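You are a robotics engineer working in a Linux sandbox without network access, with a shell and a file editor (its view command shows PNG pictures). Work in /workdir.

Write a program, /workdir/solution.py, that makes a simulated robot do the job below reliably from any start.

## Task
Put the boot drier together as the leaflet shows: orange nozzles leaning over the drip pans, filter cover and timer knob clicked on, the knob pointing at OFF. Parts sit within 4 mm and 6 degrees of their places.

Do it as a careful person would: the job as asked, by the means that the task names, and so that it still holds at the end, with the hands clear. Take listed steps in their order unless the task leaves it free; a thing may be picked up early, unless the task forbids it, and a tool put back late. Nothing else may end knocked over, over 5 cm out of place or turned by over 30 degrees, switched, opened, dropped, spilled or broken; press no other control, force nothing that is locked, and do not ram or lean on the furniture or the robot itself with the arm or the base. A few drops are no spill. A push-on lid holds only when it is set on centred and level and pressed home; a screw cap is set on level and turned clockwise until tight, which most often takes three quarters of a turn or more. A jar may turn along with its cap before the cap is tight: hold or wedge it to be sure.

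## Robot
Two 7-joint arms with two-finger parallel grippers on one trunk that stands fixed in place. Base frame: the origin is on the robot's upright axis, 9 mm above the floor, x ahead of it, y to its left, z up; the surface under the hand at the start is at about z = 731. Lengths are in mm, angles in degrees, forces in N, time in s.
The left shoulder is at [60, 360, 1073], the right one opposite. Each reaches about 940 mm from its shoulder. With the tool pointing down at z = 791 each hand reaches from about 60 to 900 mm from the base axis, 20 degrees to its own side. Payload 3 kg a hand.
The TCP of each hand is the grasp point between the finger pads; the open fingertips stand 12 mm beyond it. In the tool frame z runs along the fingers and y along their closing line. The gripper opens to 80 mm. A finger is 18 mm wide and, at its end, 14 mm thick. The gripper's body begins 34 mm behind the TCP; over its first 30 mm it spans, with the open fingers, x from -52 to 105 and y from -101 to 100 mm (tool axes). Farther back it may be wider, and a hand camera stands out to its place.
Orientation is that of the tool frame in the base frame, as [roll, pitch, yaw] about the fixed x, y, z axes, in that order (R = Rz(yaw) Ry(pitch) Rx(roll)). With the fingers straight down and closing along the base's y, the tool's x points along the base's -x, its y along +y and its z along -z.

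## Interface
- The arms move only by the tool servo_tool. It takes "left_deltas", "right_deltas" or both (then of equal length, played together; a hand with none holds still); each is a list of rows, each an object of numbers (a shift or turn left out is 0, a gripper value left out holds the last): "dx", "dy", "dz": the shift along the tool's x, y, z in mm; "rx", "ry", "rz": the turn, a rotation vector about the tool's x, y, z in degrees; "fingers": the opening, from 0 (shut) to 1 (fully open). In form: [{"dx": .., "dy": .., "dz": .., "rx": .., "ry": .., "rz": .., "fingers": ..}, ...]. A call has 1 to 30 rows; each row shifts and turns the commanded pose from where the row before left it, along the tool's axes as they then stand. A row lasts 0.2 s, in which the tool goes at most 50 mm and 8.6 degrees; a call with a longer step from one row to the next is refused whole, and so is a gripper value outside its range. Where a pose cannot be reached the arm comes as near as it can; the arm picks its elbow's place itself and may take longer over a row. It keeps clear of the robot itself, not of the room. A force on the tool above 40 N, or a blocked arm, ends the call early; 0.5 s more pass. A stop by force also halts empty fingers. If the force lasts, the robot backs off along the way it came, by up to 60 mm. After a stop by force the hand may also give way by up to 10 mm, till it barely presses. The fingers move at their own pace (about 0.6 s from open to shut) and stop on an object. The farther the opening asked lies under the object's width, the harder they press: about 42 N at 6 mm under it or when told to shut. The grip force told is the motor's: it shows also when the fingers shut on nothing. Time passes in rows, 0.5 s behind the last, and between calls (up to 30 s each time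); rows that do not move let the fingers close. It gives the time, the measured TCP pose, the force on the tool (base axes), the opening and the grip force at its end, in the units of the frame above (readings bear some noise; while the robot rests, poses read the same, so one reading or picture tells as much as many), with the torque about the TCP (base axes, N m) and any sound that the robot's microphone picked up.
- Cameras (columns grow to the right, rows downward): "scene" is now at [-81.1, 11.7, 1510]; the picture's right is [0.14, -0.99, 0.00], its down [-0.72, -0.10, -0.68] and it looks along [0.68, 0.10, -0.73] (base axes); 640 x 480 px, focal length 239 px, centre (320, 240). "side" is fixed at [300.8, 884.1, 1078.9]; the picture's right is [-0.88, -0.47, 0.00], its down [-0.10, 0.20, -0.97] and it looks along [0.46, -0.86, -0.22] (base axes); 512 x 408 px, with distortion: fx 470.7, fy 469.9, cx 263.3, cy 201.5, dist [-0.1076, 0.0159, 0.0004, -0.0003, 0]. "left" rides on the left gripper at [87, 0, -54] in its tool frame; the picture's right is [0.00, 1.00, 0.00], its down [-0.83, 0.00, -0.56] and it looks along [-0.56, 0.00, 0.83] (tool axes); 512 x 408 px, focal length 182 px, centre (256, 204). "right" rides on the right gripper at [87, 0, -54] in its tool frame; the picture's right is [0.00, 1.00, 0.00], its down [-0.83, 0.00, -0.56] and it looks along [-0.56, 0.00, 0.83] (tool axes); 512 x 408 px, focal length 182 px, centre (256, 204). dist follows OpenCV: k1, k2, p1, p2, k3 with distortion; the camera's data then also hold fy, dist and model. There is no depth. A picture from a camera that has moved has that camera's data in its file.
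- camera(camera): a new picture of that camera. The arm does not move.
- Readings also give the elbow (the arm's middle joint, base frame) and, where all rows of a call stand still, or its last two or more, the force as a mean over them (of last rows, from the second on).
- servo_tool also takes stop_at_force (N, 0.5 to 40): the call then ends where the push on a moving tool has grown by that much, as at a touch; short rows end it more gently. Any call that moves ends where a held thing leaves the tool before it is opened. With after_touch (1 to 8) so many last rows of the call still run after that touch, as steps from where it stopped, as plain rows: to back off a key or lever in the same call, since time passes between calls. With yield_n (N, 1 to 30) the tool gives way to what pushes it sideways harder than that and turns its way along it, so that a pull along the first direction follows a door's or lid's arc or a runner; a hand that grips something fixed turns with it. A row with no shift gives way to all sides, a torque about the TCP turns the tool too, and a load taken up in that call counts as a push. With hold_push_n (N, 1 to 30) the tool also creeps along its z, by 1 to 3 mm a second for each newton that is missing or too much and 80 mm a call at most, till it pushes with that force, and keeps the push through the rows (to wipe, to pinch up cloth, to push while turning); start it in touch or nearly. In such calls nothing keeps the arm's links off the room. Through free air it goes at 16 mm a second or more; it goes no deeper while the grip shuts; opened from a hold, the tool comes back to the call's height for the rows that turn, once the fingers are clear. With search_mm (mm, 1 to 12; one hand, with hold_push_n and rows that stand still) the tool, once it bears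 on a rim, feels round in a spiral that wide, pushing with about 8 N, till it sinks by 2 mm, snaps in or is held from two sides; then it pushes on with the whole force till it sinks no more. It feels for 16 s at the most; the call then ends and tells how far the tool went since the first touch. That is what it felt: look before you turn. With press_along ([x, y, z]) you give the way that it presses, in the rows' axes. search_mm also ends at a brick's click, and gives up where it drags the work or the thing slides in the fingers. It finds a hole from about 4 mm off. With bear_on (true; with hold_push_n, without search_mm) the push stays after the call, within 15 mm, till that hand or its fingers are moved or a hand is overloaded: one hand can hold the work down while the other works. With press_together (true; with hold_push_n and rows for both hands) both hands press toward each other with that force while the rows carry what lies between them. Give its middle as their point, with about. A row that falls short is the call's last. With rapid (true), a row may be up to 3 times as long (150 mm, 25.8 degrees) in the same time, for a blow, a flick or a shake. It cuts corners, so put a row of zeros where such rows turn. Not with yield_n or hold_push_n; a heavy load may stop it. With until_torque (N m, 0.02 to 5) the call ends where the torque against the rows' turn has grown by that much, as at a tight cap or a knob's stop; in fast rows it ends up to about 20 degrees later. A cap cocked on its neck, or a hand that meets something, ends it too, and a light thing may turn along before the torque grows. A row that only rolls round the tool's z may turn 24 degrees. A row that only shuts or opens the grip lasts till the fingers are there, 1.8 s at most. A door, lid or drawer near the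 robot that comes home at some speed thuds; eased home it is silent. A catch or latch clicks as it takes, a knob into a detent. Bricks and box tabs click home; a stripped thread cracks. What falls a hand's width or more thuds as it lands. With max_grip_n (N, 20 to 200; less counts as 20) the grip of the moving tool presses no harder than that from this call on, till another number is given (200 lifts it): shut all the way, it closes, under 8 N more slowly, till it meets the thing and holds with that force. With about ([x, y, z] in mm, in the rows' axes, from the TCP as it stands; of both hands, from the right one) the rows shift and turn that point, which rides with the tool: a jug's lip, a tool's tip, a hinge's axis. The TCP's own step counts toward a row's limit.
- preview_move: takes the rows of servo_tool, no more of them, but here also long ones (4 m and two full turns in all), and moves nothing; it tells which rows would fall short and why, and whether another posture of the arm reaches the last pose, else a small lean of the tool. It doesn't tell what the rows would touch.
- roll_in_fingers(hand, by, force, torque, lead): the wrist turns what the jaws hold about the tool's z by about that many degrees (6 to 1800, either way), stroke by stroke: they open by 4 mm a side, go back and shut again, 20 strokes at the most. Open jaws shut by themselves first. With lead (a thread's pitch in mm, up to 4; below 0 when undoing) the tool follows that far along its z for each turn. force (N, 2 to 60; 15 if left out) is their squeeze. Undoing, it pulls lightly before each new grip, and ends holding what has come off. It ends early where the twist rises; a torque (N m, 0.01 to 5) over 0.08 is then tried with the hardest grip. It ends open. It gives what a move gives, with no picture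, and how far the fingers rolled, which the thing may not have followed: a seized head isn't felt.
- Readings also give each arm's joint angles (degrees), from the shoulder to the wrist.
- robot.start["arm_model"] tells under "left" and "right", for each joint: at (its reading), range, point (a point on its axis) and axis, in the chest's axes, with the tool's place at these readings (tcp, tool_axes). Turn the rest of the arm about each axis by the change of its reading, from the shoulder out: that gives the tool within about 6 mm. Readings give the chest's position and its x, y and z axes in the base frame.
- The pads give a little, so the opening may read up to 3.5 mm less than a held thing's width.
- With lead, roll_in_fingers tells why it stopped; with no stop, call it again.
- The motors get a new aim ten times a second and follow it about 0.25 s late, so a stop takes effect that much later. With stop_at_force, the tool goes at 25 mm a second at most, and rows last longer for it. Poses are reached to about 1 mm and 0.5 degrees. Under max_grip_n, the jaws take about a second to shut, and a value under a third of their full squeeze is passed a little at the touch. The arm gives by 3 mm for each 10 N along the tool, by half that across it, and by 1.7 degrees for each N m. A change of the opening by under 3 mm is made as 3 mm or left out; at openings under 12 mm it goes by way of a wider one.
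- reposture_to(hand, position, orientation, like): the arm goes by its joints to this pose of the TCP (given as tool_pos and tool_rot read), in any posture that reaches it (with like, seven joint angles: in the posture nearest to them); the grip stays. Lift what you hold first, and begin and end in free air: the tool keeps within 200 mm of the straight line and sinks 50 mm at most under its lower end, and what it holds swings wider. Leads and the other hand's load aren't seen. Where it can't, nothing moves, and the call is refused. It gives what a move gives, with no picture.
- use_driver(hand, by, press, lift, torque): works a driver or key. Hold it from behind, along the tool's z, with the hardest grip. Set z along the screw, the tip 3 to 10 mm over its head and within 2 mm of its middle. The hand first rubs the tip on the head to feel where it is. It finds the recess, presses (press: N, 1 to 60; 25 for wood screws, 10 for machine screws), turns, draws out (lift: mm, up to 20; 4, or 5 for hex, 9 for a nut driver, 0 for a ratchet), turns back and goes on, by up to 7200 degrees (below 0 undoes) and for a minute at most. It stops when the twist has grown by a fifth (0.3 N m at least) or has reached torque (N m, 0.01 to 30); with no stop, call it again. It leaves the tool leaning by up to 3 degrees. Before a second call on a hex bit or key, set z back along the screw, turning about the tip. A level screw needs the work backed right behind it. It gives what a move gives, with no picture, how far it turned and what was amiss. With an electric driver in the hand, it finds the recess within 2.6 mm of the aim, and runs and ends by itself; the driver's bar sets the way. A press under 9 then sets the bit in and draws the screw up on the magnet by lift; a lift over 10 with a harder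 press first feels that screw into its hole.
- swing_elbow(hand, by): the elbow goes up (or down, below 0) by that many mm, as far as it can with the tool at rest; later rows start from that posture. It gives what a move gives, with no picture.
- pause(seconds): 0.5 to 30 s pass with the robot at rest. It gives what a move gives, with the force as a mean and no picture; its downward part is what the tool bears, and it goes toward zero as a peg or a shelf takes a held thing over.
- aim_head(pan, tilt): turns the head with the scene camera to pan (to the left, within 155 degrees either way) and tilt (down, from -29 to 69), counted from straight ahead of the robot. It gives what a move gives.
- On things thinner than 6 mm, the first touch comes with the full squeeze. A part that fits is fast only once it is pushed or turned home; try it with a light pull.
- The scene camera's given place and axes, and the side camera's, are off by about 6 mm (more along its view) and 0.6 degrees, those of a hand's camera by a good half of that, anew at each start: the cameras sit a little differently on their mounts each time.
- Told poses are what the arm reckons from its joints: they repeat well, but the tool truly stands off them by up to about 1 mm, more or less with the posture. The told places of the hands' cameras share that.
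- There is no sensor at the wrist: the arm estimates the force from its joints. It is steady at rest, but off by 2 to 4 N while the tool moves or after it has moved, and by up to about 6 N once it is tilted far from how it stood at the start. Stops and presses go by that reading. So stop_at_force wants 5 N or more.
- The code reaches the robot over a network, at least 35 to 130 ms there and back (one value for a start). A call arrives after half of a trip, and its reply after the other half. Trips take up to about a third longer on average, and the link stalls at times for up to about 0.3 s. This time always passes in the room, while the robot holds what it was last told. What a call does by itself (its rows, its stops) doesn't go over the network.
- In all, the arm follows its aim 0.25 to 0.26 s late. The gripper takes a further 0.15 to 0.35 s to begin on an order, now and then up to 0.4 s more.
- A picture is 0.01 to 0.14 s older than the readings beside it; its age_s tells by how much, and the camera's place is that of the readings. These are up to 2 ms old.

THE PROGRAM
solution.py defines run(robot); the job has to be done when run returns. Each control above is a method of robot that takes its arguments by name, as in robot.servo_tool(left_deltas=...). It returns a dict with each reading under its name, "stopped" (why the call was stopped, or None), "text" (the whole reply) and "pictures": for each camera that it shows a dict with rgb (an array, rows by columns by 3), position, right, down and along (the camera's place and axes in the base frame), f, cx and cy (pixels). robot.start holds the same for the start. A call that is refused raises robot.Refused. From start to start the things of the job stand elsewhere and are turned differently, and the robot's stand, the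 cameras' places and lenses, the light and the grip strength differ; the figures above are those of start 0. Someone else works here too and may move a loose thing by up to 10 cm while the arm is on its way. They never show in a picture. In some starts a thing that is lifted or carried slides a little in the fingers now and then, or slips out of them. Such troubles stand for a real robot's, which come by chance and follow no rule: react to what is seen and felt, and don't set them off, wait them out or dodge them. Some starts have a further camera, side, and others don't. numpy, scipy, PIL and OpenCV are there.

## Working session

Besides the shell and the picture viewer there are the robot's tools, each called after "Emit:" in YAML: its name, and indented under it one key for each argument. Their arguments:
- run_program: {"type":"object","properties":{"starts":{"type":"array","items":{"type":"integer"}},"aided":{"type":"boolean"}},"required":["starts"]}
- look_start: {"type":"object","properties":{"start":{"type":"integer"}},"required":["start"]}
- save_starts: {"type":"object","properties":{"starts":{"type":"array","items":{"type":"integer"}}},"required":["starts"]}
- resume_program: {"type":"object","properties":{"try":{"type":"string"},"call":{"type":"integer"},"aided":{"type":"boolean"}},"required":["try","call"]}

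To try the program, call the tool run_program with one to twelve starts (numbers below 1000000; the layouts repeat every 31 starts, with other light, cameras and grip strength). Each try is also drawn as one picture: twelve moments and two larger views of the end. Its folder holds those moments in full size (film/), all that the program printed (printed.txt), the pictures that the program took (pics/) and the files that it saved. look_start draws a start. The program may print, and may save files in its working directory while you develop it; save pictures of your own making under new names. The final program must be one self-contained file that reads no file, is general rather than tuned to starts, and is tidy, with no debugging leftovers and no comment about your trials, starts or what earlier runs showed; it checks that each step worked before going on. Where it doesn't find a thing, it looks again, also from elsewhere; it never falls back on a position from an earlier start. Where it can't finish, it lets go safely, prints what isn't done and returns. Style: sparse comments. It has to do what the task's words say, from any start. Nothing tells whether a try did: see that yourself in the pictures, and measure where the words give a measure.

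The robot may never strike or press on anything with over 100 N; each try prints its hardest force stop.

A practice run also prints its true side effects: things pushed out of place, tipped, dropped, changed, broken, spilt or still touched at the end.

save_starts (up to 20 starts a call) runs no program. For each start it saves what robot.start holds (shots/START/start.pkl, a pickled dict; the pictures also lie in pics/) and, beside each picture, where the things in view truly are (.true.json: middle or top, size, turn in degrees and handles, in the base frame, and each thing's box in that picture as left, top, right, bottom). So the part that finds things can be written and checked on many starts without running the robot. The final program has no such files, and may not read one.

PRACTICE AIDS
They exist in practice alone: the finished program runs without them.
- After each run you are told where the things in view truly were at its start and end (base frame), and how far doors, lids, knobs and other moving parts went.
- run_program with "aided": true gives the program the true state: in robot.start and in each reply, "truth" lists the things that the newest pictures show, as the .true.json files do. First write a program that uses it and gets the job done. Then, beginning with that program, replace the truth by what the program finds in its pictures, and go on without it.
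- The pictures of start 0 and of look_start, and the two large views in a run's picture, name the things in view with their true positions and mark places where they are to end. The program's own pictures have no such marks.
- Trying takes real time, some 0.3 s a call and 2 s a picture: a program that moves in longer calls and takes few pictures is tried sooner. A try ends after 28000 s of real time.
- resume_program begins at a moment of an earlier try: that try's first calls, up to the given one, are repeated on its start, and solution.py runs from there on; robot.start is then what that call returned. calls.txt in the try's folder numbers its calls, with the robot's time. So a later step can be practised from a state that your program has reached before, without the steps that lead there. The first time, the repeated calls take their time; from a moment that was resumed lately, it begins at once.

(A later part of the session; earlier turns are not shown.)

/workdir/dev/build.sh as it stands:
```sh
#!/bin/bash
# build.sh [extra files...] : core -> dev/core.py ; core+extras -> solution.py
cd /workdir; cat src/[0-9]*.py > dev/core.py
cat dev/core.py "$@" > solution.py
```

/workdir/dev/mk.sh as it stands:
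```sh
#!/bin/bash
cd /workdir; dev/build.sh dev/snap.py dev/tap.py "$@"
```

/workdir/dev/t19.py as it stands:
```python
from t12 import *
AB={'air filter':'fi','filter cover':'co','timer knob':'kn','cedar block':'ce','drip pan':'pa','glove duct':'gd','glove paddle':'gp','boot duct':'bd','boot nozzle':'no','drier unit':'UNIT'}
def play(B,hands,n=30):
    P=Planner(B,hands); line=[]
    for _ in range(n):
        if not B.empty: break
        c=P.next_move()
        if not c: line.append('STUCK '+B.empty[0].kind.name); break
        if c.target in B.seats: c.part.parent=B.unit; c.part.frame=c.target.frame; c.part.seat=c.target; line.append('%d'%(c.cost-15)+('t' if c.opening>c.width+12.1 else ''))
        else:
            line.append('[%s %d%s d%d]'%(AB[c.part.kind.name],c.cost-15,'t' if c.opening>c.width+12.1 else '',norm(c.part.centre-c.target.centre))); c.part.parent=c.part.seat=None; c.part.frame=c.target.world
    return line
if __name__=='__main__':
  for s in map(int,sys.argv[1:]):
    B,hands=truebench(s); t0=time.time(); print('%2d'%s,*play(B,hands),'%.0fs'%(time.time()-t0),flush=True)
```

```bash
cd /workdir && cat src/70_job.py; cat dev/tap.py dev/snap.py; cat dev/t27.py
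```

```text
# ---------------------------------------------------------------- doing the job

class Trouble(Exception):
    """A step didn't go as expected; the job takes a new look and goes on."""


class Stuck(Exception):
    """The job can't be finished."""


class Job:
    SURVEY = [(580, 400, -20, -20), (600, 110, 0, -20), (840, 190, -165, -20), (800, 400, -90, -10)]

    def __init__(self, robot):
        self.hands = [Hand(robot, name) for name in HANDS]
        self.hand, self.load = self.hands[0], None
        self.bench = Bench(self.hand.shoulder[2] - 333)
        self.planner = Planner(self.bench, self.hands)

    def work(self):
        bench = self.bench
        for hand in self.hands:
            hand.go(hand.rest)
        bench.survey(self.overview())
        bench.clues.append(bench.unit.centre)
        for _ in range(70):
            try:
                self.find_missing()
                if bench.empty:
                    self.carry_out(self.planner.next_move())
                elif self.inspect():
                    return
            except Trouble as trouble:
                print(trouble)
                self.let_go()
        raise Stuck("too many setbacks")

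    def use(self, hand):
        if hand is not self.hand:
            self.travel(self.hand.rest)
            self.hand = hand

    def move(self, *frames, **options):
        """Moves the working hand through free air."""
        for way in (frames, frames[-1:]):
            if not self.feel(*way, **options):
                raise Trouble("the arm was stopped on its way")
            if self.hand.is_at(frames[-1]):
                return True
        return False

    def feel(self, *frames, **options):
        """Moves the working hand; False if it touched something on the way."""
        free = self.hand.go(*frames, **options)
        self.check_hold()
        return free

    def check_hold(self):
        if self.load and (self.hand.opening < 8 or "left the tool" in (self.hand.reply["stopped"] or "")):
            part, self.load = self.load, None
            self.bench.lose(part)
            raise Trouble(f"the {part.kind.name} left the fingers")

    def travel(self, goal, opening=None):
        """Goes up, over everything, and down to the goal."""
        hand, bench, load = self.hand, self.bench, self.load
        if hand.wound_up and not load:
            self.back_off(0, max(bench.height + 330 - hand.frame[2, 3], 0))
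            hand.unwind()
        others = [body for body in bench.bodies if body is not load]
        lowest = max(hand.frame[2, 3], goal[2, 3], bench.height + (0 if load else 170))
        for level in np.arange(lowest, max(lowest, bench.height + 330) + 1, 12):
            way = [shift((level - frame[2, 3]) * Z) @ frame for frame in (hand.frame, goal)]
            tools = np.array(hand.path(*way, step=20))
            gap = clearances(hand, tools, max(hand.opening, opening or 0), others, bench.height, 30.0).min()
            if load:
                points = spread(tools, apply(load.frame, load.shape.edges[::8, 0])).reshape(-1, 3)
                gap = min(gap, distances(points, others, 30).min(), points[:, 2].min() - bench.height)
            if gap >= 20:
                break
        if level > hand.frame[2, 3] + 3:
            self.move(way[0], step=30)
        if not self.move(way[1], goal, step=30, opening=opening):
            hand.failures.append(goal)
            raise Trouble("the arm fell short")

    def overview(self, swivel=0):
        views = []
        for hand in sorted(self.hands, key=lambda hand: hand is not self.hand):
            self.use(hand)
            for x, y, spin, pitch in self.SURVEY:
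                self.travel(pointing((x, y * hand.side, hand.shoulder[2] - 20), (spin + swivel) * hand.side, pitch))
                views.append(hand.look())
        return views

    def look_round(self, place, count=4):
        """Pictures of a place on the table from all sides that a hand can reach."""
        bench, place = self.bench, np.r_[place[:2], self.bench.height + 30]
        self.use(min(self.hands, key=lambda hand: norm(place - hand.shoulder) - 100 * (hand is self.hand)))
        tools = np.array([pointing((0, 0, bench.height + level), spin, pitch) for level in (180, 230, 280)
                          for spin in range(0, 360, 15) for pitch in range(-20, 31, 10)])
        cameras = tools @ CAMERA
        sights = cameras[:, :3, 2] * ((place[2] - cameras[:, 2, 3]) / cameras[:, 2, 2])[:, None]
        tools[:, :3, 3] += place - sights - cameras[:, :3, 3]
        costs = (reach_costs(self.hand, tools) + norm(sights) / 20
                 + ramp(clearances(self.hand, tools, OPEN, bench.bodies, bench.height, 30.0), 15, 30))
        views = []
        while len(views) < count and costs.min() < np.inf:
            best = costs.argmin()
            costs += 40 * np.exp(-(norm(unit(sights) - unit(sights[best])) / 0.5) ** 2)
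            self.travel(tools[best], OPEN)
            views.append(self.hand.look())
        return views

    def follow_clues(self):
        bench = self.bench
        for _ in range(4):
            if (bench.missing or bench.unit_lost) and bench.clues:
                place = bench.clues[0][:2]
                bench.review(self.look_round(place), place - 230, place + 230)
                bench.clues = [clue for clue in bench.clues if norm(clue[:2] - place) > 60]
        bench.clues = []

    def find_missing(self):
        """Looks where the missing things were, then over the whole table, then closely where that shows them."""
        bench = self.bench
        if bench.clues or bench.lacking:
            self.follow_clues()
            for rough in (True, False):
                if bench.missing or bench.unit_lost:
                    found = bench.review(self.overview(0 if rough else 40), *TABLE_SPAN)
                    for part in found if rough else []:
                        bench.lose(part)
                    bench.clues.append(bench.unit.centre)
                    self.follow_clues()
        if bench.lacking:
            raise Stuck(f"can't find the {bench.lacking.name}")

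    def observe(self, part, unsure=False):
        """Takes a picture and fits what it shows; True if the part is about where it should be."""
        hand, bench = self.hand, self.bench
        view = hand.look()
        self.check_hold()
        before = part.frame
        shares = bench.update([view], [part] if unsure else [])
        if self.load in shares and (shares[part] < 0.72 or norm((part.frame - before)[:3, 3]) > 1.2):
            shares[part] = bench.refit_slid(view, part, before, shares[part])
        hand.offset = inv(hand.told) @ view.frame
        if shares.get(part, 1) > 0.45:
            read_marks([view], part, bench.bodies)
        for other in bench.loose:
            if other is not part and view.shows_table_for(other):
                bench.lose(other)
        return bench.confirms(part, shares.get(part, 1))

    def carry_out(self, move):
        if not move:
            raise Stuck(f"no way to bring the {self.bench.empty[0].kind.name} to its place")
        self.use(move.hand)
        if isinstance(move, Drag):
            self.drag(move)
        elif move.part is self.bench.unit:
            self.take(move)
            self.slide_unit(move)
        else:
            self.take(move)
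            self.lift(move)
            self.set_down(move)

    def drag(self, move):
        hand = self.hand
        self.travel(shift(40 * Z) @ move.tool, 0)
        if not self.feel(shift(-8 * Z) @ move.tool, step=4, stop_at_force=6):
            rows = hand.deltas(hand.path(hand.frame, shift(move.by) @ hand.frame, step=3))
            hand.send(rows, hold_push_n=6, press_along=hand.downward)
        self.bench.lose(move.part)
        self.back_off(0, 40)

    def take(self, carry):
        hand, part = self.hand, carry.part

        def tool(up=0, back=0):
            return shift(up * Z) @ part.world @ carry.grasp @ shift(-back * Z)

        self.travel(tool(50, carry.slide), carry.opening)
        planned = part.world
        if not self.observe(part):
            self.bench.lose(part)
            raise Trouble(f"the {part.kind.name} isn't where it was")
        away, turned = part.kind.miss(part.world, planned)
        if self.bench.clues or away > 6 or turned > 10:
            raise Trouble(f"things have changed round the {part.kind.name}")
        if self.feel(tool(35, carry.slide), tool(0, carry.slide), tool(), step=10, stop_at_force=8) and hand.is_at(tool()):
            hand.grip(0)
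            if -2.5 < hand.opening - carry.width < 2.5:
                return
            hand.grip(carry.opening)
        hand.failures.append(tool())
        self.back_off(carry.slide, 50)
        self.bench.lose(part)
        raise Trouble(f"no proper hold on the {part.kind.name}")

    def back_off(self, back, up):
        out = self.hand.frame @ shift(-back * Z)
        self.move(out, shift(up * Z) @ out, step=10)

    def slide_unit(self, carry):
        base, start = carry.part, self.hand.frame
        self.feel(shift(carry.target.centre - base.centre) @ start, step=4, stop_at_force=28)
        base.frame = shift((self.hand.frame - start)[:3, 3] * (1, 1, 0)) @ base.frame
        self.hand.grip(carry.opening)
        self.back_off(0, 70)
        if not self.observe(base, True):
            self.bench.lose(base)

    def lift(self, carry):
        self.load = part = carry.part
        part.frame, part.parent, part.seat = carry.held, self.hand, None
        self.back_off(0, 25)
        self.check_load()

    def check_load(self):
        if not self.observe(self.load):
            raise Trouble(f"the {self.load.kind.name} hangs askew")

    def set_down(self, carry):
        hand, bench, part = self.hand, self.bench, self.load
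        seating = carry.target in bench.seats
        depth = part.kind.depth if seating else 0

        def tool(up):
            return shift(up * Z) @ bench.aim(carry.target) @ inv(part.frame)

        def height():
            return (hand.frame - tool(0))[2, 3]

        self.travel(tool(depth + 40))
        self.check_load()
        for search in (3, 5, 8):
            self.feel(tool(depth + 9), step=10, stop_at_force=10)
            self.check_load()
            hand.heard = ""
            self.feel(tool(depth + 4), tool(-3), step=3, stop_at_force=7)
            if not seating or self.push_home(part.kind, height, search):
                break
            self.back_off(0, depth + 9 - min(height(), depth))
        else:
            raise Trouble(f"the {part.kind.name} doesn't go in")
        hand.grip(loose_opening(carry.width))
        self.load, part.parent, part.frame = None, None, bench.aim(carry.target)
        self.back_off(carry.slide, 50)
        if not self.observe(part, seating) or (seating and not bench.settle(part)):
            bench.lose(part)
            raise Trouble(f"the {part.kind.name} doesn't sit as it should")

    def push_home(self, kind, height, search):
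        """Feels the held part into its seat and presses it down; True if it got there."""
        hand = self.hand
        sunk = height() < 2.5
        if not sunk:
            hand.send([{}] * 3, hold_push_n=9, search_mm=search, press_along=hand.downward)
            sunk = height() < 0.5 * min(kind.depth, 10) + 1 or "two sides" in (hand.reply["stopped"] or "")
        for force, slack in ((15, 2), (29, 3.2)):
            if sunk and not hand.clicked and (kind.clicks or height() > slack):
                hand.send([{}] * 8, hold_push_n=force, press_along=hand.downward)
        self.check_hold()
        if kind.clicks and hand.clicked:
            self.bench.clicked.add(kind)
        return hand.clicked if kind.clicks else sunk

    def let_go(self):
        """Sets whatever is held down gently in a free place."""
        hand, part = self.hand, self.load
        if not part:
            return
        try:
            for spot in self.planner.spots(part, ())[:1]:
                self.travel(pose(hand.frame[:3, :3], spot + (40 + 2 * part.shape.radius) * Z))
            self.feel(shift((self.bench.height + 12 - hand.frame[2, 3]) * Z) @ hand.frame, step=4, stop_at_force=7)
        except Trouble as trouble:
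            print(trouble)
        if self.load:
            self.load = None
            self.bench.lose(part)
            hand.grip(hand.opening + 14)
            self.back_off(30, 20)

    def inspect(self):
        """Looks the whole drier over; parts that don't sit right count as lost."""
        bench = self.bench
        views = self.look_round(bench.unit.centre)
        shares = bench.update(views, bench.parts)
        for part in bench.parts[:]:
            if not bench.fast(part):
                part.seat = None
                if not (bench.confirms(part, shares.get(part, 1)) and bench.settle(part)):
                    bench.lose(part)
        return not bench.empty


def run(robot):
    job = Job(robot)
    try:
        job.work()
    except (Stuck, Trouble, robot.Refused) as reason:
        print(f"Gave up: {reason}. Not in place:", ", ".join(seat.kind.name for seat in job.bench.empty) or "all parts")
    try:
        job.let_go()
        job.travel(job.hand.rest)
    except (Trouble, robot.Refused) as reason:
        print(f"The hand isn't parked: {reason}")

import pickle as _pickle, time as _time, traceback as _tb
class Tap:
    """dev only: records every call"""
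    def __init__(s, robot):
        s.r=robot; s.start=robot.start; s.Refused=robot.Refused; s.log=[]; s.add('start',{},robot.start); s.truth=robot.start.get('truth'); s.f=open('log.txt','w'); s.states={}
    def add(s,n,k,r):
        r=dict(r); r['pictures']={c:dict(p,rgb=cv2.imencode('.png',p['rgb'])[1]) for c,p in r.get('pictures',{}).items()}; s.log.append((n,k,r))
    def __getattr__(s, name):
        def call(**kw):
            r=getattr(s.r,name)(**kw); s.add(name,kw,r)
            if r.get('truth'): s.truth=r['truth']
            if r.get('heard') or (r['stopped'] and 'as much as was asked' not in r['stopped']): s.note('   !',r.get('heard',''),(r['stopped'] or '')[15:90],*[r[k] for k in r if 'first touch' in k])
            return r
        return call
    def note(s,*a): _print(len(s.log)-1,*a,file=s.f,flush=True)
    def save(s): _pickle.dump(s.log,open('log.pkl','wb')); _pickle.dump(s.states,open('states.pkl','wb'))
_print=print; TAP=None; JOB=None
_n=[0]
def print(*a):
    TAP.note('PRINT',*a); _n[0]+=1
    if _n[0]<8 or 'Gave' in str(a[0]): _print(len(TAP.log)-1,str(a[0])[:90])
    if _n[0]==25: raise Stuck('dev limit')
def _wrap(cls,name,before=None,after=None):
    f=getattr(cls,name)
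    def g(*a,**k):
        b=before(*a,**k) if before else None
        r=f(*a,**k)
        if after: after(r,b,*a,**k)
        return r
    setattr(cls,name,g)
AB={'air filter':'fi','filter cover':'co','timer knob':'kn','cedar block':'ce','drip pan':'pa','glove duct':'gd','glove paddle':'gp','boot duct':'bd','boot nozzle':'no','drier unit':'U'}
def _lean(f): return round(angle(-Z,f[:3,2]))
_wrap(Job,'carry_out',lambda j,c: TAP.note('DRAG',c.part.kind.name,c.part.centre.round(),c.by.round()) if isinstance(c,Drag) else c and TAP.note('CARRY',c.part.kind.name,c.hand.name,'cost %.0f'%c.cost,'w',c.width,c.opening,'at',c.part.centre.round(),'lean',_lean(c.part.world@c.grasp),_lean(c.target.world@inv(c.held)),'seat' if c.target in j.bench.seats else c.target.centre.round(),inv(c.held)[:3,3].round(1)))
def _upd(r,b,B,views,*a,**k):
    held=[p for p in B.parts if p.parent and not p.seat]
    TAP.note('   see',*[(v.frame-f)[:3,3].round(1) for v,f in zip(views[:1],b[0])],' '.join('%s%d'%(AB[p.kind.name],100*s) for p,s in r.items()),*[('held',(p.frame-b[1][p])[:3,3].round(1).tolist(),turn_of(p.frame@inv(b[1][p])).round(1).tolist()) for p in held])
_wrap(Bench,'update',lambda B,views,*a,**k:([v.frame for v in views],{p:p.frame for p in B.parts}),_upd)
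_wrap(Job,'push_home',lambda j,k,h,s:h(),lambda r,b,j,k,h,s:TAP.note('   push %.1f -> %.1f'%(b,h()),r,j.hand.read('ft_force')))
_wrap(Hand,'grip',None,lambda r,b,h,o,**k: o==0 and TAP.note('   grip',h.opening,h.read('grasp_force'),h.read('ft_force')))
_wrap(Bench,'settle',lambda B,p:min([p.kind.miss(p.world,s.world) for s in B.seats if s.kind is p.kind]),lambda r,b,B,p:b[0]<20 and TAP.note('   settle',AB[p.kind.name],'%.1f %.1f'%b,bool(r)))
_wrap(Bench,'seek',lambda B,*a,**k:(B.parts[:],_time.time()),lambda r,b,B,*a,**k:k.get('fallen') and TAP.note('   FOUND',[(AB[p.kind.name],p.centre.round().tolist(),p.world[2,:3].round(2).tolist(),min([(round(norm(t['centre']-p.centre)),t['tilt']) for t in TAP.truth or [] if t['name']==p.kind.name],default=0)) for p in B.parts if p not in b[0]],'missing',[AB[k.name] for k in B.missing],'%.1fs'%(_time.time()-b[1])))
_wrap(Bench,'refit_slid',None,lambda r,b,B,v,p,f,s:TAP.note('   SLID? %.2f -> %.2f'%(s,r),(p.frame@inv(f))[:3,3].round(1),turn_of(p.frame@inv(f)).round(1)))
def _st(tag): return lambda j,*a,**k:TAP.states.__setitem__((len(TAP.log)-1,tag),snapshot(j))
_wrap(Job,'observe',_st('pre'),lambda r,b,j,*a,**k:_st('post')(j))
_wrap(Job,'find_missing',_st('loop'),lambda r,b,j,*a,**k:_st('found')(j))
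_sr=set_right_way_up
def set_right_way_up(views,p,sc):
    f=p.frame; e=p.right_way_up; _sr(views,p,sc); e<np.inf and TAP.note('   WAYUP',AB[p.kind.name],p.frame is not f,p.world[2,2].round(2),round(e),round(p.right_way_up),[t['tilt'] for t in TAP.truth or [] if t['name']==p.kind.name and norm(t['centre']-p.centre)<20])
_fm=find_mark
def find_mark(views,knob,scene):
    f=knob.frame; r=_fm(views,knob,scene); TAP.note('   mark %.2f %.1f'%(r,turn_of(inv(f)@knob.frame)[2]),'yaw %.1f'%heading(knob.world[:3,0]),[t['yaw'] for t in TAP.truth or [] if t['name']=='timer knob']); return r
_run=run
def run(robot):
    global TAP
    TAP=Tap(robot); np.set_printoptions(suppress=True,linewidth=200)
    try: _run(TAP)
    except Exception: TAP.note(_tb.format_exc()); _print(_tb.format_exc()[-600:])
    finally: TAP.save()
def snapshot(J):
    B=J.bench
    return dict(height=B.height,unit=B.unit.frame,leaflet=B.leaflet.frame,ground=B.ground,seats=[(KINDS.index(s.kind),s.frame) for s in B.seats],
      parts=[(KINDS.index(p.kind),p.frame,'u' if p.parent is B.unit else p.parent.name if p.parent else None,B.seats.index(p.seat) if p.seat else None) for p in B.parts],
      clues=list(B.clues),clicked=[KINDS.index(k) for k in B.clicked],hand=J.hand.name,mounts=[h.mount.frame for h in J.hands],offsets=[h.offset for h in J.hands])
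def restore(J,S):
    B=J.bench; H={h.name:h for h in J.hands}; B.height=S['height']; B.unit=Part(BASE,S['unit']); B.leaflet=Body(LEAFLET,S['leaflet']); B.ground=S['ground']
    B.seats=[Part(KINDS[k],min(KINDS[k].seats,key=lambda s:abs(s-f).sum()),B.unit) for k,f in S['seats']]; B.parts=[]; J.load=None
    for k,f,par,seat in S['parts']:
        p=Part(KINDS[k],f,B.unit if par=='u' else H.get(par)); p.seat=None if seat is None else B.seats[seat]; B.parts.append(p)
        if par in H: J.load=p
    B.clues=list(S['clues']); B.clicked={KINDS[k] for k in S['clicked']}; J.hand=H[S['hand']]
    for h,m,o in zip(J.hands,S['mounts'],S['offsets']): h.mount.frame=m; h.offset=o
from t19 import *
def case(ki,si,n):
    rng=np.random.default_rng([ki,si,n]); k=KINDS[ki]; s=rng.choice([1,2,3,4,6,9,10,11,13,15,16,20,21,22,23,24,26,29,30]); B,hands=truebench(s)
    for seat in B.seats:
        p=[p for p in B.loose if p.kind is seat.kind][0]
        if seat.kind is k and (len([x for x in B.empty if x.kind is k])==1 or rng.random()<.5): break
        p.parent=B.unit; p.frame=seat.frame; p.seat=seat
    a,b=p.centre,seat.centre; others=[x for x in B.bodies if x is not p]
    while True:
        at=a+(b-a)*rng.random()+rng.normal(size=3)*50; at[2]=B.height; p.frame=shift(at)@turn(rng.uniform(0,360)*Z)@k.stances[si]
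        gap=distances(apply(p.frame,p.shape.edges[::3,0]),others,200).min()
        if gap>1 and at[0]>330: return B,hands,p,seat,gap
if __name__=='__main__':
  for ki in map(int,sys.argv[2:]):
    k=KINDS[ki]
    for si in range(1,len(k.stances)):
        out=[]
        for n in range(int(sys.argv[1])):
            B,hands,p,seat,gap=case(ki,si,n); P=Planner(B,hands); P.weighed_at=B.unit.centre; line=''; c0=None
            for _ in range(22):
                t0=time.time(); c=P.next_move(); line+='T'*int((time.time()-t0)/20)
                if not c: line+='STUCK%d'%gap; break
                if isinstance(c,Drag): c.part.frame=shift(c.by)@c.part.frame; B.losses.append((k,c.part.centre)); line+='d'; continue
                c0=c0 or c.part is p and c.cost
                if c.target in B.seats: c.part.parent=B.unit; c.part.frame=c.target.frame; c.part.seat=c.target
                else: c.part.parent=c.part.seat=None; c.part.frame=c.target.world
                line+='.' if c.part is p else 'U' if c.part is B.unit else 'o'
                if p.seat: break
                if apply(p.world,p.shape.corners)[:,2].min()>B.height+5:
                    line+='(%d)'%angle(p.world[:3,2],Z); st=max(k.stances,key=lambda s:-abs(s[2,2]-p.world[2,2])); p.frame=shift(np.r_[p.centre[:2],B.height])@st
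            else: line+='LOOP'
            out.append(line+('%d'%c0 if c0 and p.seat else ''))
        print(AB[k.name],si,*out,flush=True)
```

```bash
cd /workdir && export OMP_NUM_THREADS=1 && dev/mk.sh && cat dev/t19.py && cat dev/ev.py && cd dev && (time timeout 560 python t19.py) 2>&1 | tail -40
```

```text
from t12 import *
AB={'air filter':'fi','filter cover':'co','timer knob':'kn','cedar block':'ce','drip pan':'pa','glove duct':'gd','glove paddle':'gp','boot duct':'bd','boot nozzle':'no','drier unit':'UNIT'}
def play(B,hands,n=30):
    P=Planner(B,hands); line=[]
    for _ in range(n):
        if not B.empty: break
        c=P.next_move()
        if not c: line.append('STUCK '+B.empty[0].kind.name); break
        if c.target in B.seats: c.part.parent=B.unit; c.part.frame=c.target.frame; c.part.seat=c.target; line.append('%d'%(c.cost-15)+('t' if c.opening>c.width+12.1 else ''))
        else:
            line.append('[%s %d%s d%d]'%(AB[c.part.kind.name],c.cost-15,'t' if c.opening>c.width+12.1 else '',norm(c.part.centre-c.target.centre))); c.part.parent=c.part.seat=None; c.part.frame=c.target.world
    return line
if __name__=='__main__':
  for s in map(int,sys.argv[1:]):
    B,hands=truebench(s); t0=time.time(); print('%2d'%s,*play(B,hands),'%.0fs'%(time.time()-t0),flush=True)
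import pickle,sys,glob,numpy as np,re
SE={'air filter':([(-30,-42)],0,180),'filter cover':([(-30,-42)],0,180),'timer knob':([(40,-46)],0,360),'cedar block':([(0,8)],0,1),'drip pan':([(-105,-38),(105,-38)],0,180),'glove duct':([(-38,54),(38,54)],0,180),'glove paddle':([(-38,54),(38,54)],39,180),'boot duct':([(-110,48),(110,48)],0,180),'boot nozzle':([(-110,35),(110,35)],77,360)}
for d in sorted(sum((glob.glob(f'runs/{a}*') for a in sys.argv[1:]),[])):
    L=pickle.load(open(d+'/log.pkl','rb')); txt=open(d+'/log.txt').read()
    T=max([r.get('truth') or [] for n,k,r in L if n=='camera'][-4:][::-1],key=len)
    out=[]
    U=[t for t in T if t['name']=='drier unit']
    for t in T if U else []:
        if t['name'] in SE:
            u=U[0]; a=np.radians(u['yaw']); R=np.array([[np.cos(a),np.sin(a)],[-np.sin(a),np.cos(a)]]); p=R@(np.array(t['centre'][:2])-u['centre'][:2]); S,z,m=SE[t['name']]
            e=min(np.linalg.norm(p-s) for s in S); dz=t['foot_top_z'][0]-u['foot_top_z'][0]-52.3-z; dy=(t['yaw']-u['yaw']+m/2)%m-m/2
            if e>2.5 or abs(dz)>2.5 or abs(dy)>2.5 or min(t['tilt'],180-t['tilt'])>2 or t['tilt']>90 or t['name']=='timer knob': out.append('%s %.1f z%.1f y%d t%d'%(t['name'],e,dz,dy,t['tilt']))
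    print(d[5:],len(L),'calls',L[-1][2].get('clock'),'s',txt.count('CARRY'),'carries',txt.count('SLID'),'slid?',len(T),out[:3])
    P=re.findall(r'(\d+) PRINT (.*)',txt)
    for n,p in P[:8]+P[8:][-1:]: print('     ',n,p[:150])
    if 'Traceback' in txt: print(txt[-400:])

real	0m1.061s
user	0m0.976s
sys	0m0.048s
```

```bash
cd /workdir && export OMP_NUM_THREADS=1 PYTHONPATH=dev && (timeout 570 python dev/t19.py $(seq 0 15) > /tmp/a.txt 2>&1 & timeout 570 python dev/t19.py $(seq 16 30) > /tmp/b.txt 2>&1; wait); cat /tmp/a.txt /tmp/b.txt
```

```text
Traceback (most recent call last):
  File "/workdir/dev/t19.py", line 1, in <module>
    from t12 import *
  File "/workdir/dev/t12.py", line 1, in <module>
    from d import *
  File "/workdir/dev/d.py", line 2, in <module>
    from core import *
  File "/workdir/dev/core.py", line 7, in <module>
    import cv2
ModuleNotFoundError: No module named 'cv2'
Traceback (most recent call last):
  File "/workdir/dev/t19.py", line 1, in <module>
    from t12 import *
  File "/workdir/dev/t12.py", line 1, in <module>
    from d import *
  File "/workdir/dev/d.py", line 2, in <module>
    from core import *
  File "/workdir/dev/core.py", line 7, in <module>
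    import cv2
ModuleNotFoundError: No module named 'cv2'
```

Emit:
run_program:
  starts: [7,12,5,11]
  aided: true

```text
start 7: the program ran to its end; ended at 839 s after 458 calls; force stops 0; side effects: none; picture: runs/015_start7/film.png
truly, at the start (base frame, mm): drier unit middle [783.0, 37.0, 776.0], turned -99.0 degrees; boot duct middle [903.0, 26.0, 788.0], turned 165.0 degrees; boot nozzle middle [797.0, 288.0, 785.0], turned 89.0 degrees; glove duct middle [876.0, 403.0, 768.0], turned -117.0 degrees; glove paddle middle [628.0, 368.0, 786.0], turned 113.0 degrees; drip pan middle [654.0, 229.0, 749.0], turned -169.0 degrees; boot duct middle [805.0, -367.0, 788.0], turned 109.0 degrees; boot nozzle middle [849.0, -212.0, 785.0], turned 121.0 degrees; glove duct middle [652.0, 27.0, 768.0], turned 171.0 degrees; glove paddle middle [751.0, -245.0, 786.0], turned -20.0 degrees; drip pan middle [544.0, -150.0, 749.0], turned -172.0 degrees; air filter middle [603.0, 162.0, 751.0], turned 172.0 degrees; cedar block middle [637.0, -134.0, 753.0], turned 156.0 degrees; filter cover middle [569.0, 47.0, 754.0], turned 37.0 degrees; timer knob middle [568.0, -267.0, 750.0], turned 51.0 degrees
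truly, at the end (base frame, mm): drier unit middle [783.0, 37.0, 776.0], turned -99.0 degrees; boot duct middle [848.0, 138.0, 841.0], turned -98.0 degrees; boot nozzle middle [834.0, 140.0, 915.0], turned -98.0 degrees; glove duct middle [831.0, -9.0, 821.0], turned -100.0 degrees; glove paddle middle [842.0, 66.0, 878.0], turned -99.0 degrees; drip pan middle [763.0, 147.0, 802.0], turned -99.0 degrees; boot duct middle [814.0, -79.0, 841.0], turned -99.0 degrees; boot nozzle middle [800.0, -78.0, 915.0], turned -99.0 degrees; glove duct middle [842.0, 66.0, 821.0], turned 81.0 degrees; glove paddle middle [831.0, -9.0, 878.0], turned 80.0 degrees; drip pan middle [729.0, -61.0, 802.0], turned 81.0 degrees; air filter middle [746.0, 73.0, 806.0], turned 81.0 degrees; cedar block middle [791.0, 36.0, 806.0], turned 92.0 degrees; filter cover middle [746.0, 73.0, 807.0], turned 81.0 degrees; timer knob middle [731.0, 5.0, 803.0], turned -99.0 degrees; splash guard middle [527.0, -889.0, 751.0], turned -100.0 degrees
84 things have changed round the timer knob

start 12: the program ran to its end; ended at 852 s after 469 calls; force stops 0; side effects: none; picture: runs/015_start12/film.png
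truly, at the start (base frame, mm): drier unit middle [816.0, 1.0, 776.0], turned -179.0 degrees; boot duct middle [717.0, 384.0, 788.0], turned 47.0 degrees; boot nozzle middle [681.0, 187.0, 785.0], turned 165.0 degrees; glove duct middle [547.0, 299.0, 768.0], turned -174.0 degrees; glove paddle middle [803.0, 278.0, 786.0], turned -32.0 degrees; drip pan middle [346.0, 99.0, 749.0], turned -148.0 degrees; boot duct middle [573.0, -344.0, 788.0], turned 76.0 degrees; boot nozzle middle [647.0, -251.0, 785.0], turned 131.0 degrees; glove duct middle [633.0, -115.0, 768.0], turned -69.0 degrees; glove paddle middle [533.0, -281.0, 786.0], turned -8.0 degrees; drip pan middle [524.0, -129.0, 749.0], turned 3.0 degrees; air filter middle [506.0, 112.0, 751.0], turned -73.0 degrees; cedar block middle [522.0, 10.0, 753.0], turned 1.0 degrees; filter cover middle [599.0, -39.0, 754.0], turned 42.0 degrees; timer knob middle [447.0, -138.0, 750.0], turned 89.0 degrees; leaflet middle [886.0, -387.0, 873.0], turned -106.0 degrees
truly, at the end (base frame, mm): drier unit middle [716.0, -7.0, 776.0], turned 175.0 degrees; boot duct middle [603.0, -46.0, 841.0], turned 175.0 degrees; boot nozzle middle [824.0, -51.0, 915.0], turned 174.0 degrees; glove duct middle [674.0, -58.0, 821.0], turned 175.0 degrees; glove paddle middle [675.0, -58.0, 878.0], turned 175.0 degrees; drip pan middle [824.0, 22.0, 802.0], turned -5.0 degrees; boot duct middle [822.0, -64.0, 841.0], turned -5.0 degrees; boot nozzle middle [604.0, -32.0, 915.0], turned 175.0 degrees; glove duct middle [749.0, -63.0, 821.0], turned 175.0 degrees; glove paddle middle [749.0, -63.0, 878.0], turned -5.0 degrees; drip pan middle [616.0, 40.0, 802.0], turned -5.0 degrees; air filter middle [750.0, 33.0, 806.0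], turned -5.0 degrees; cedar block middle [716.0, -15.0, 806.0], turned -130.0 degrees; filter cover middle [750.0, 33.0, 807.0], turned 175.0 degrees; timer knob middle [680.0, 42.0, 803.0], turned 174.0 degrees

start 5: the program ran to its end; ended at 763 s after 435 calls; force stops 0; side effects: none; picture: runs/015_start5/film.png
truly, at the start (base frame, mm): drier unit middle [752.0, 252.0, 768.0], turned -6.0 degrees; boot duct middle [446.0, 504.0, 780.0], turned 9.0 degrees; boot nozzle middle [657.0, 426.0, 777.0], turned -54.0 degrees; glove duct middle [537.0, 508.0, 760.0], turned -70.0 degrees; glove paddle middle [842.0, 440.0, 778.0], turned -1.0 degrees; drip pan middle [481.0, 388.0, 741.0], turned 55.0 degrees; boot duct middle [487.0, 70.0, 780.0], turned 144.0 degrees; boot nozzle middle [733.0, -28.0, 777.0], turned 66.0 degrees; glove duct middle [638.0, 95.0, 760.0], turned -46.0 degrees; glove paddle middle [732.0, -137.0, 778.0], turned -91.0 degrees; drip pan middle [585.0, -44.0, 741.0], turned -98.0 degrees; air filter middle [512.0, 152.0, 743.0], turned 162.0 degrees; cedar block middle [661.0, -57.0, 745.0], turned -10.0 degrees; filter cover middle [537.0, 264.0, 746.0], turned -71.0 degrees; timer knob middle [619.0, -219.0, 742.0], turned -55.0 degrees; leaflet middle [974.0, -101.0, 865.0], turned -86.0 degrees
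truly, at the end (base frame, mm): drier unit middle [725.0, 238.0, 768.0], turned -5.0 degrees; boot duct middle [620.0, 296.0, 833.0], turned 175.0 degrees; boot nozzle middle [619.0, 282.0, 907.0], turned -5.0 degrees; glove duct middle [692.0, 295.0, 813.0], turned -5.0 degrees; glove paddle middle [693.0, 295.0, 870.0], turned 175.0 degrees; drip pan middle [617.0, 209.0, 794.0], turned -5.0 degrees; boot duct middle [839.0, 276.0, 833.0], turned 175.0 degrees; boot nozzle middle [838.0, 262.0, 907.0], turned -5.0 degrees; glove duct middle [768.0, 288.0, 813.0], turned -5.0 degrees; glove paddle middle [768.0, 288.0, 870.0], turned 175.0 degrees; drip pan middle [826.0, 191.0, 794.0], turned -5.0 degrees; air filter middle [691.0, 199.0, 798.0], turned 175.0 degrees; cedar block middle [726.0, 246.0, 798.0], turned -170.0 degrees; filter cover middle [692.0, 199.0, 799.0], turned 175.0 degrees; timer knob middle [761.0, 189.0, 795.0], turned -6.0 degrees; splash guard middle [660.0, -762.0, 743.0], turned -86.0 degrees
138 the cedar block isn't where it was

start 11: the program ran to its end; ended at 799 s after 434 calls; force stops 0; side effects: none; picture: runs/015_start11/film.png
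truly, at the start (base frame, mm): drier unit middle [680.0, 80.0, 782.0], turned -108.0 degrees; boot duct middle [862.0, 341.0, 794.0], turned -18.0 degrees; boot nozzle middle [758.0, 306.0, 791.0], turned -176.0 degrees; glove duct middle [619.0, 366.0, 774.0], turned -58.0 degrees; glove paddle middle [689.0, 411.0, 792.0], turned -141.0 degrees; drip pan middle [324.0, 188.0, 755.0], turned -120.0 degrees; boot duct middle [699.0, -144.0, 794.0], turned 132.0 degrees; boot nozzle middle [603.0, -299.0, 791.0], turned -72.0 degrees; glove duct middle [561.0, -226.0, 774.0], turned -61.0 degrees; glove paddle middle [780.0, -163.0, 792.0], turned -175.0 degrees; drip pan middle [514.0, -136.0, 755.0], turned 157.0 degrees; air filter middle [485.0, 148.0, 757.0], turned 35.0 degrees; cedar block middle [414.0, -135.0, 759.0], turned 71.0 degrees; filter cover middle [449.0, 58.0, 760.0], turned -3.0 degrees; timer knob middle [460.0, -212.0, 756.0], turned -129.0 degrees; leaflet middle [952.0, -268.0, 879.0], turned -92.0 degrees
truly, at the end (base frame, mm): drier unit middle [679.0, 80.0, 782.0], turned -107.0 degrees; boot duct middle [758.0, 171.0, 847.0], turned -108.0 degrees; boot nozzle middle [745.0, 175.0, 921.0], turned -108.0 degrees; glove duct middle [742.0, 101.0, 827.0], turned -107.0 degrees; glove paddle middle [743.0, 101.0, 884.0], turned -107.0 degrees; drip pan middle [612.0, -9.0, 808.0], turned -107.0 degrees; boot duct middle [692.0, -39.0, 847.0], turned -107.0 degrees; boot nozzle middle [679.0, -34.0, 921.0], turned -107.0 degrees; glove duct middle [719.0, 28.0, 827.0], turned 73.0 degrees; glove paddle middle [719.0, 29.0, 884.0], turned -107.0 degrees; drip pan middle [675.0, 192.0, 808.0], turned -108.0 degrees; air filter middle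 [648.0, 121.0, 812.0], turned 73.0 degrees; cedar block middle [687.0, 78.0, 812.0], turned 120.0 degrees; filter cover middle [648.0, 122.0, 813.0], turned 73.0 degrees; timer knob middle [623.0, 56.0, 809.0], turned -108.0 degrees; splash guard middle [546.0, -881.0, 757.0], turned -92.0 degrees
62 the filter cover left the fingers
185 the drip pan left the fingers
```

```bash
cd /workdir && export OMP_NUM_THREADS=1 && python dev/ev.py 015 && (timeout 570 python dev/t19.py $(seq 0 15) > /tmp/a.txt 2>&1 & timeout 570 python dev/t19.py $(seq 16 30) > /tmp/b.txt 2>&1; wait); cat /tmp/a.txt /tmp/b.txt
```

```text
015_start11 435 calls 798.5 s 16 carries 4 slid? 16 ['air filter 0.4 z2.7 y0 t0', 'timer knob 0.9 z0.7 y-1 t0']
      62 the filter cover left the fingers
      185 the drip pan left the fingers
015_start12 470 calls 852.2 s 18 carries 6 slid? 16 ['air filter 0.9 z2.7 y0 t1', 'timer knob 0.4 z0.7 y-1 t0']
015_start5 436 calls 763.0 s 17 carries 5 slid? 16 ['air filter 0.5 z2.7 y0 t0', 'timer knob 0.4 z0.7 y-1 t0']
      138 the cedar block isn't where it was
015_start7 459 calls 839.3 s 18 carries 5 slid? 16 ['air filter 0.3 z2.7 y0 t0', 'timer knob 0.4 z0.7 y0 t0']
      84 things have changed round the timer knob
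 0 15 3 10 28 13 13 3 11 [no 72t d425] 5 13 8 [bd 33 d299] 16 5 11 12s
 1 9 2 10 8 25 14 7 0 0 1 3 11 4 20t 7s
 2 17 2 22 11 15 12 4 0 4 0 2 7 5 3 6s
 3 11 2 17 7 15 16 37t 14t 0 0 2 2 3 3 7s
 4 9 1 10 18 12 12 0 2 11 0 5 1 5 3 7s
 5 [co 1 d363] [UNIT 10 d36] 13 2 18 9 14 12 0 1 11 2 8 8 8 3 8s
 6 9 9 9 8 23 12 18 [gp 13 d342] 7 6 10 2 2 11 5 6s
 7 9 1 11 10 12 12 [bd 44t d368] 8 15 7 12 22 2 [no 24 d304] 5 [no 25 d344] 5 15s
 8 14 1 9 10 26 13 0 14t 0 2 1 1 [no 57 d452] 3 3 7s
 9 9 6 13 7 13 13 2 0 1 1 1 4 9 47t 14s
10 9 2 9 8 16 13 13 1 0 1 1 1 3 8 8s
11 9 1 10 8 13 14 2 2 0 0 1 1 3 3 6s
12 [co 11 d499] [gd 1 d46] [UNIT 11 d108] 9 2 9 8 18 12 1 1 0 0 19 2 20 3 13s
13 13 3 26 9 14 13 1 9 1 5 1 3 3 4 6s
14 [fi 4 d378] [UNIT 15 d71] 11 2 10 7 28 13 1 30t 1 0 27 4 [no 45 d244] 25 4 7s
15 10 1 11 8 24 12 1 4 2 1 10 1 3 38t 15s
16 9 11 9 7 14 12 2 1 9 1 4 [no 10 d397] 3 5 3 7s
17 13 7 9 7 22 14 0 5 7 16t [bd 26 d282] 1 8 4 3 7s
18 [co 1 d501] [UNIT 10 d107] 11 2 13 7 19 12 0 8 1 1 20 2 [no 35 d171] 16 4 12s
19 [fi 51 d155] 9 14 10 9 14 13 22 [gd 42t d373] 0 0 11 1 3 3 6 6s
20 20 2 9 8 16 24 0 1 2 0 8 1 3 3 6s
21 9 2 10 8 [bd 0 d226] 21 [no 3 d261] 13 1 13 19 2 1 24 3 3 8s
22 9 2 12 10 14 22 9 1 0 2 1 1 3 3 5s
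23 9 2 9 9 13 12 1 4 5 6 23 5 5 4 6s
24 9 5 9 8 12 12 4 0 23t 0 1 1 4 3 7s
25 14 5 [kn 44 d315] 10 9 12 14 3 0 6 0 1 1 3 3 6s
26 9 22 12 7 12 14 0 21 0 8 13 2 3 4 6s
27 31 3 9 9 12 [pa 57 d110] 12 1 1 0 0 1 1 3 4 6s
28 [UNIT 10 d54] 9 2 9 24 12 15 6 2 1 0 2 1 4 3 8s
29 23 1 15 7 13 12 16 21 5 2 18 1 6 3 6s
30 9 2 9 7 12 24 7 10 1 1 1 1 3 3 6s
```

View /workdir/runs/015_start11/film.png

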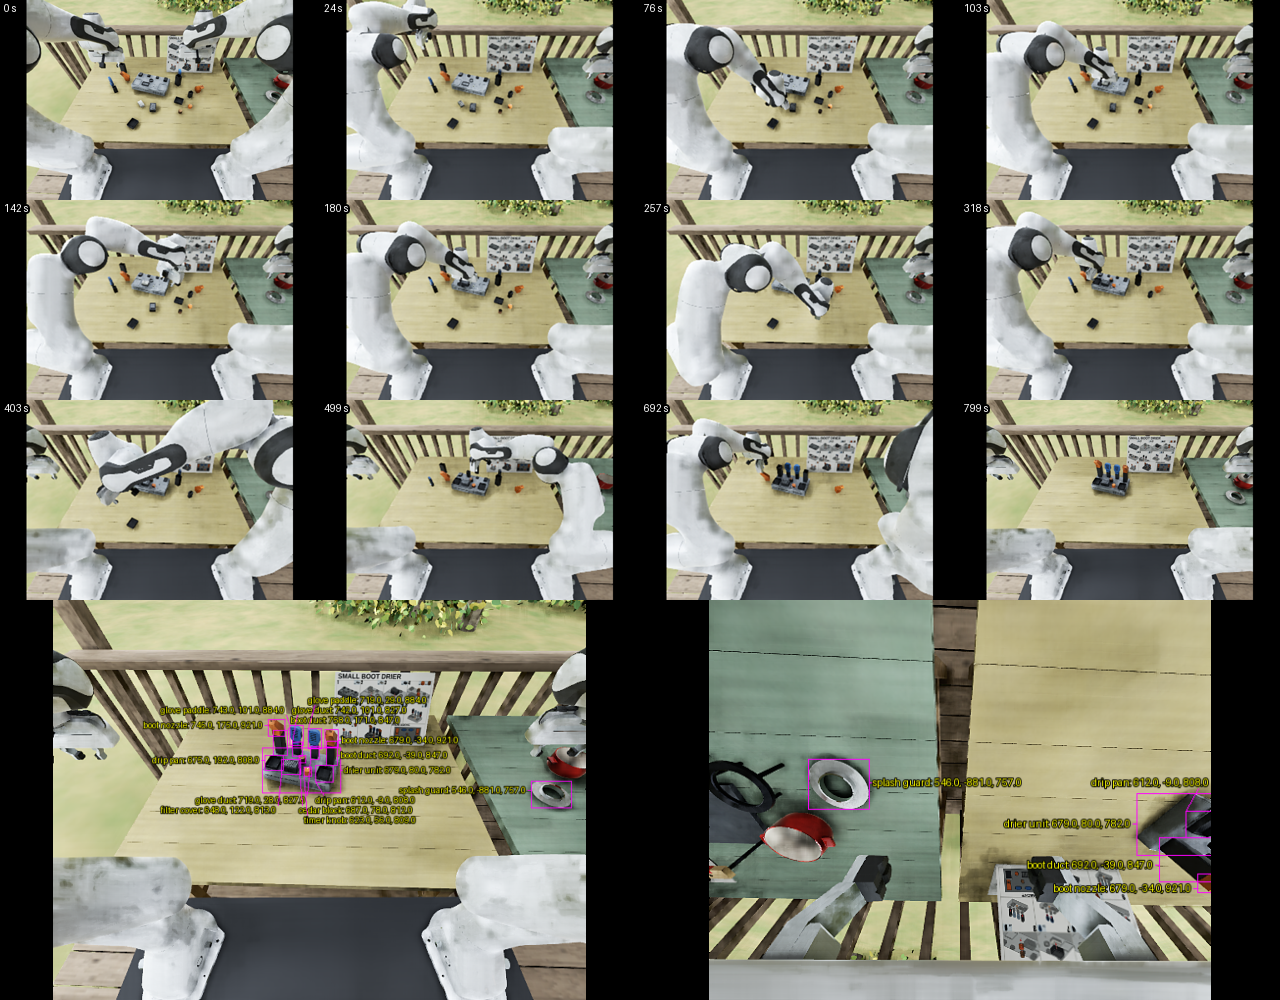

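```bash
cd /workdir; ls pics | head -80; ls runs; du -sh runs; df -h . | tail -1
```

```text
all_left0.png
all_left1.png
all_scene0.png
all_scene1.png
g.png
k.png
lay0.png
lay1.png
m1.png
m2.png
m3.png
002_start1
004_start1
006_start10
006_start12
006_start14
006_start16
007_start28
008_start0
009_start0
009_start12
009_start17
009_start18
009_start21
009_start24
009_start26
009_start28
009_start29
009_start3
009_start7
009_start8
010_start11
011_start1
011_start12
011_start28
012_start1
012_start26
013_start0
013_start10
013_start11
013_start12
013_start28
013_start7
014_start2
014_start4
014_start9
015_start11
015_start12
015_start5
015_start7
1.6G	runs
/dev/vda        252G  3.2G   78G   4% /
```

```bash
cd /workdir && ls runs/002_start1 runs/002_start1/pics runs/004_start1/pics | head -60; cat dev/d.py | head -80; ls runs/015_start11/pics | tail -8
```

```text
runs/002_start1:
pics

runs/002_start1/pics:
000_left.json
000_left.png
000_right.json
000_right.png
000_scene.json
000_scene.png
000_side.json
000_side.png

runs/004_start1/pics:
000_left.json
000_left.png
000_right.json
000_right.png
000_scene.json
000_scene.png
000_side.json
000_side.png
003_right.json
003_right.png
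006_right.json
006_right.png
008_right.json
008_right.png
010_right.json
010_right.png
012_right.json
012_right.png
014_right.json
014_right.png
017_right.json
017_right.png
019_right.json
019_right.png
021_right.json
021_right.png
023_right.json
023_right.png
028_left.json
028_left.png
031_left.json
031_left.png
033_left.json
033_left.png
035_left.json
035_left.png
037_left.json
037_left.png
import sys; sys.path.insert(0,'/workdir/dev')
from core import *
import core
from util import tile
import pickle,time,glob,types
np.set_printoptions(precision=2,suppress=True,linewidth=190)
SH={'drier unit':UNIT,'boot duct':BOOT_DUCT,'glove duct':GLOVE_DUCT,'boot nozzle':NOZZLE,'glove paddle':PADDLE,'drip pan':PAN,'air filter':FILTER,'cedar block':CEDAR,'filter cover':COVER,'timer knob':KNOB,'leaflet':LEAFLET}
NM={id(v):k for k,v in SH.items()}
def tbody(t):
    sh=SH[t['name']]; b=Body(sh,shift([*t['centre'][:2],t['foot_top_z'][0]])@turn(Z*t['yaw'])@shift(-sh.centre*[1,1,0])); b.name=t['name']; return b
def readlog(d):
    L=pickle.load(open(d+'/log.pkl','rb'))
    for n,k,r in L:
        for p in r['pictures'].values(): p['rgb']=cv2.imdecode(p['rgb'],1)
    return L
class Fake:
    Refused=type('Refused',(Exception,),{})
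    def __init__(s,L): s.L=L; s.start=L[0][2]; s.i=0
    def __getattr__(s,name):
        def call(**kw):
            s.i+=1
            assert s.L[s.i][0]==name,(s.i,name,s.L[s.i][0])
            return s.L[s.i][2]
        return call
def load(d):
    L=readlog(d); f=Fake(L); hands={h:Hand(f,h) for h in HANDS}; views=[]; th={}
    for i,(n,k,r) in enumerate(L):
        if len(views)<8:
            for t in r.get('truth') or []:
                if t['name'] in SH: th[t['name'],tuple(t['centre'])]=t
        if n=='camera': f.i=i-2; v=hands[k['camera']].look(); v.call=i; v.truth=r.get('truth'); views.append(v)
    return [tbody(t) for t in th.values()],list(hands.values()),views
def draw(view,bodies,scene,k=3,crop=None,pad=8):
    im=cv2.resize(np.clip(view.rgb[:,:,::-1],0,255).astype(np.uint8),None,fx=k,fy=k,interpolation=cv2.INTER_CUBIC)
    for b in bodies:
        pts,px,n,_,_=view.outline(b)
        if not len(px): continue
        vis=view.cast(px,scene)[0]>norm(apply(view.seen(b),pts))-3
        for q in px[vis]: cv2.circle(im,tuple(((q+.5)*k*16-8).astype(int)),14,(0,255,0),-1,cv2.LINE_AA,4)
    if crop is not None:
        px=view.pixels(apply(view.seen(crop),crop.shape.corners)); a=np.maximum(px.min(0)-pad,0)*k; b=(px.max(0)+pad)*k
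        im=im[int(a[1]):int(b[1]),int(a[0]):int(b[0])]
    return im[::-1,::-1].copy()
exec(open('/workdir/dev/snap.py').read())
class Run:
    def __init__(s,d):
        s.d=d=d if '/' in d else 'runs/%s_start%s'%tuple(d.split('_')); s.L=pickle.load(open(d+'/log.pkl','rb')); s.S=pickle.load(open(d+'/states.pkl','rb')); s.f=Fake(s.L); s.J=Job(s.f); s.B=s.J.bench
    def state(s,call,tag=None):
        k=max((k for k in s.S if k[0]<=call and tag in (None,k[1])),key=first); restore(s.J,s.S[k]); return s.B
    def view(s,call):
        n,k,r=s.L[call]; h=s.J.hands[HANDS.index(k['camera'])]
        for p in r['pictures'].values():
            if p['rgb'].ndim<3: p['rgb']=cv2.imdecode(p['rgb'],1)
        s.f.i=call-2; v=h.look(); v.call=call; v.truth=r.get('truth'); return v
    def views(s,a,b): return [s.view(i) for i in range(a,min(b+1,len(s.L))) if s.L[i][0]=='camera']
    def post(s,call):
        v=s.view(call); s.state(call,'post'); v.frame=v.hand.frame; return v
    def part(s,name,v): return min([b for b in s.B.parts+[s.B.unit] if name in b.kind.name],key=lambda b:norm(b.centre-v.frame[:3,3]))
def crop(v,b,scene,size=330,pad=10,marks=True):
    px=v.pixels(apply(v.seen(b),b.shape.corners)); c=(px.min(0)+px.max(0))/2; h=(px.max(0)-px.min(0)).max()/2+pad; k=size/2/h
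    M=np.array([[-k,0,size/2+k*c[0]],[0,-k,size/2+k*c[1]]]); im=cv2.warpAffine(np.clip(v.rgb[:,:,::-1],0,255).astype(np.uint8),M,(size,size),flags=cv2.INTER_CUBIC); P=lambda q:tuple((M@np.r_[q,1]).round().astype(int))
    if marks:
        for q in v.outline(b)[1]: cv2.circle(im,P(q),1,(0,255,0),-1)
        t=Trace(v,b,scene,2)
        for q,w,l in zip(t.found,t.weight,t.length): cv2.circle(im,P(q),2,(255,0,0) if w>l/3 else (0,0,255),-1)
    return im
467_right.json
467_right.png
471_right.json
471_right.png
475_right.json
475_right.png
479_right.json
479_right.png
```

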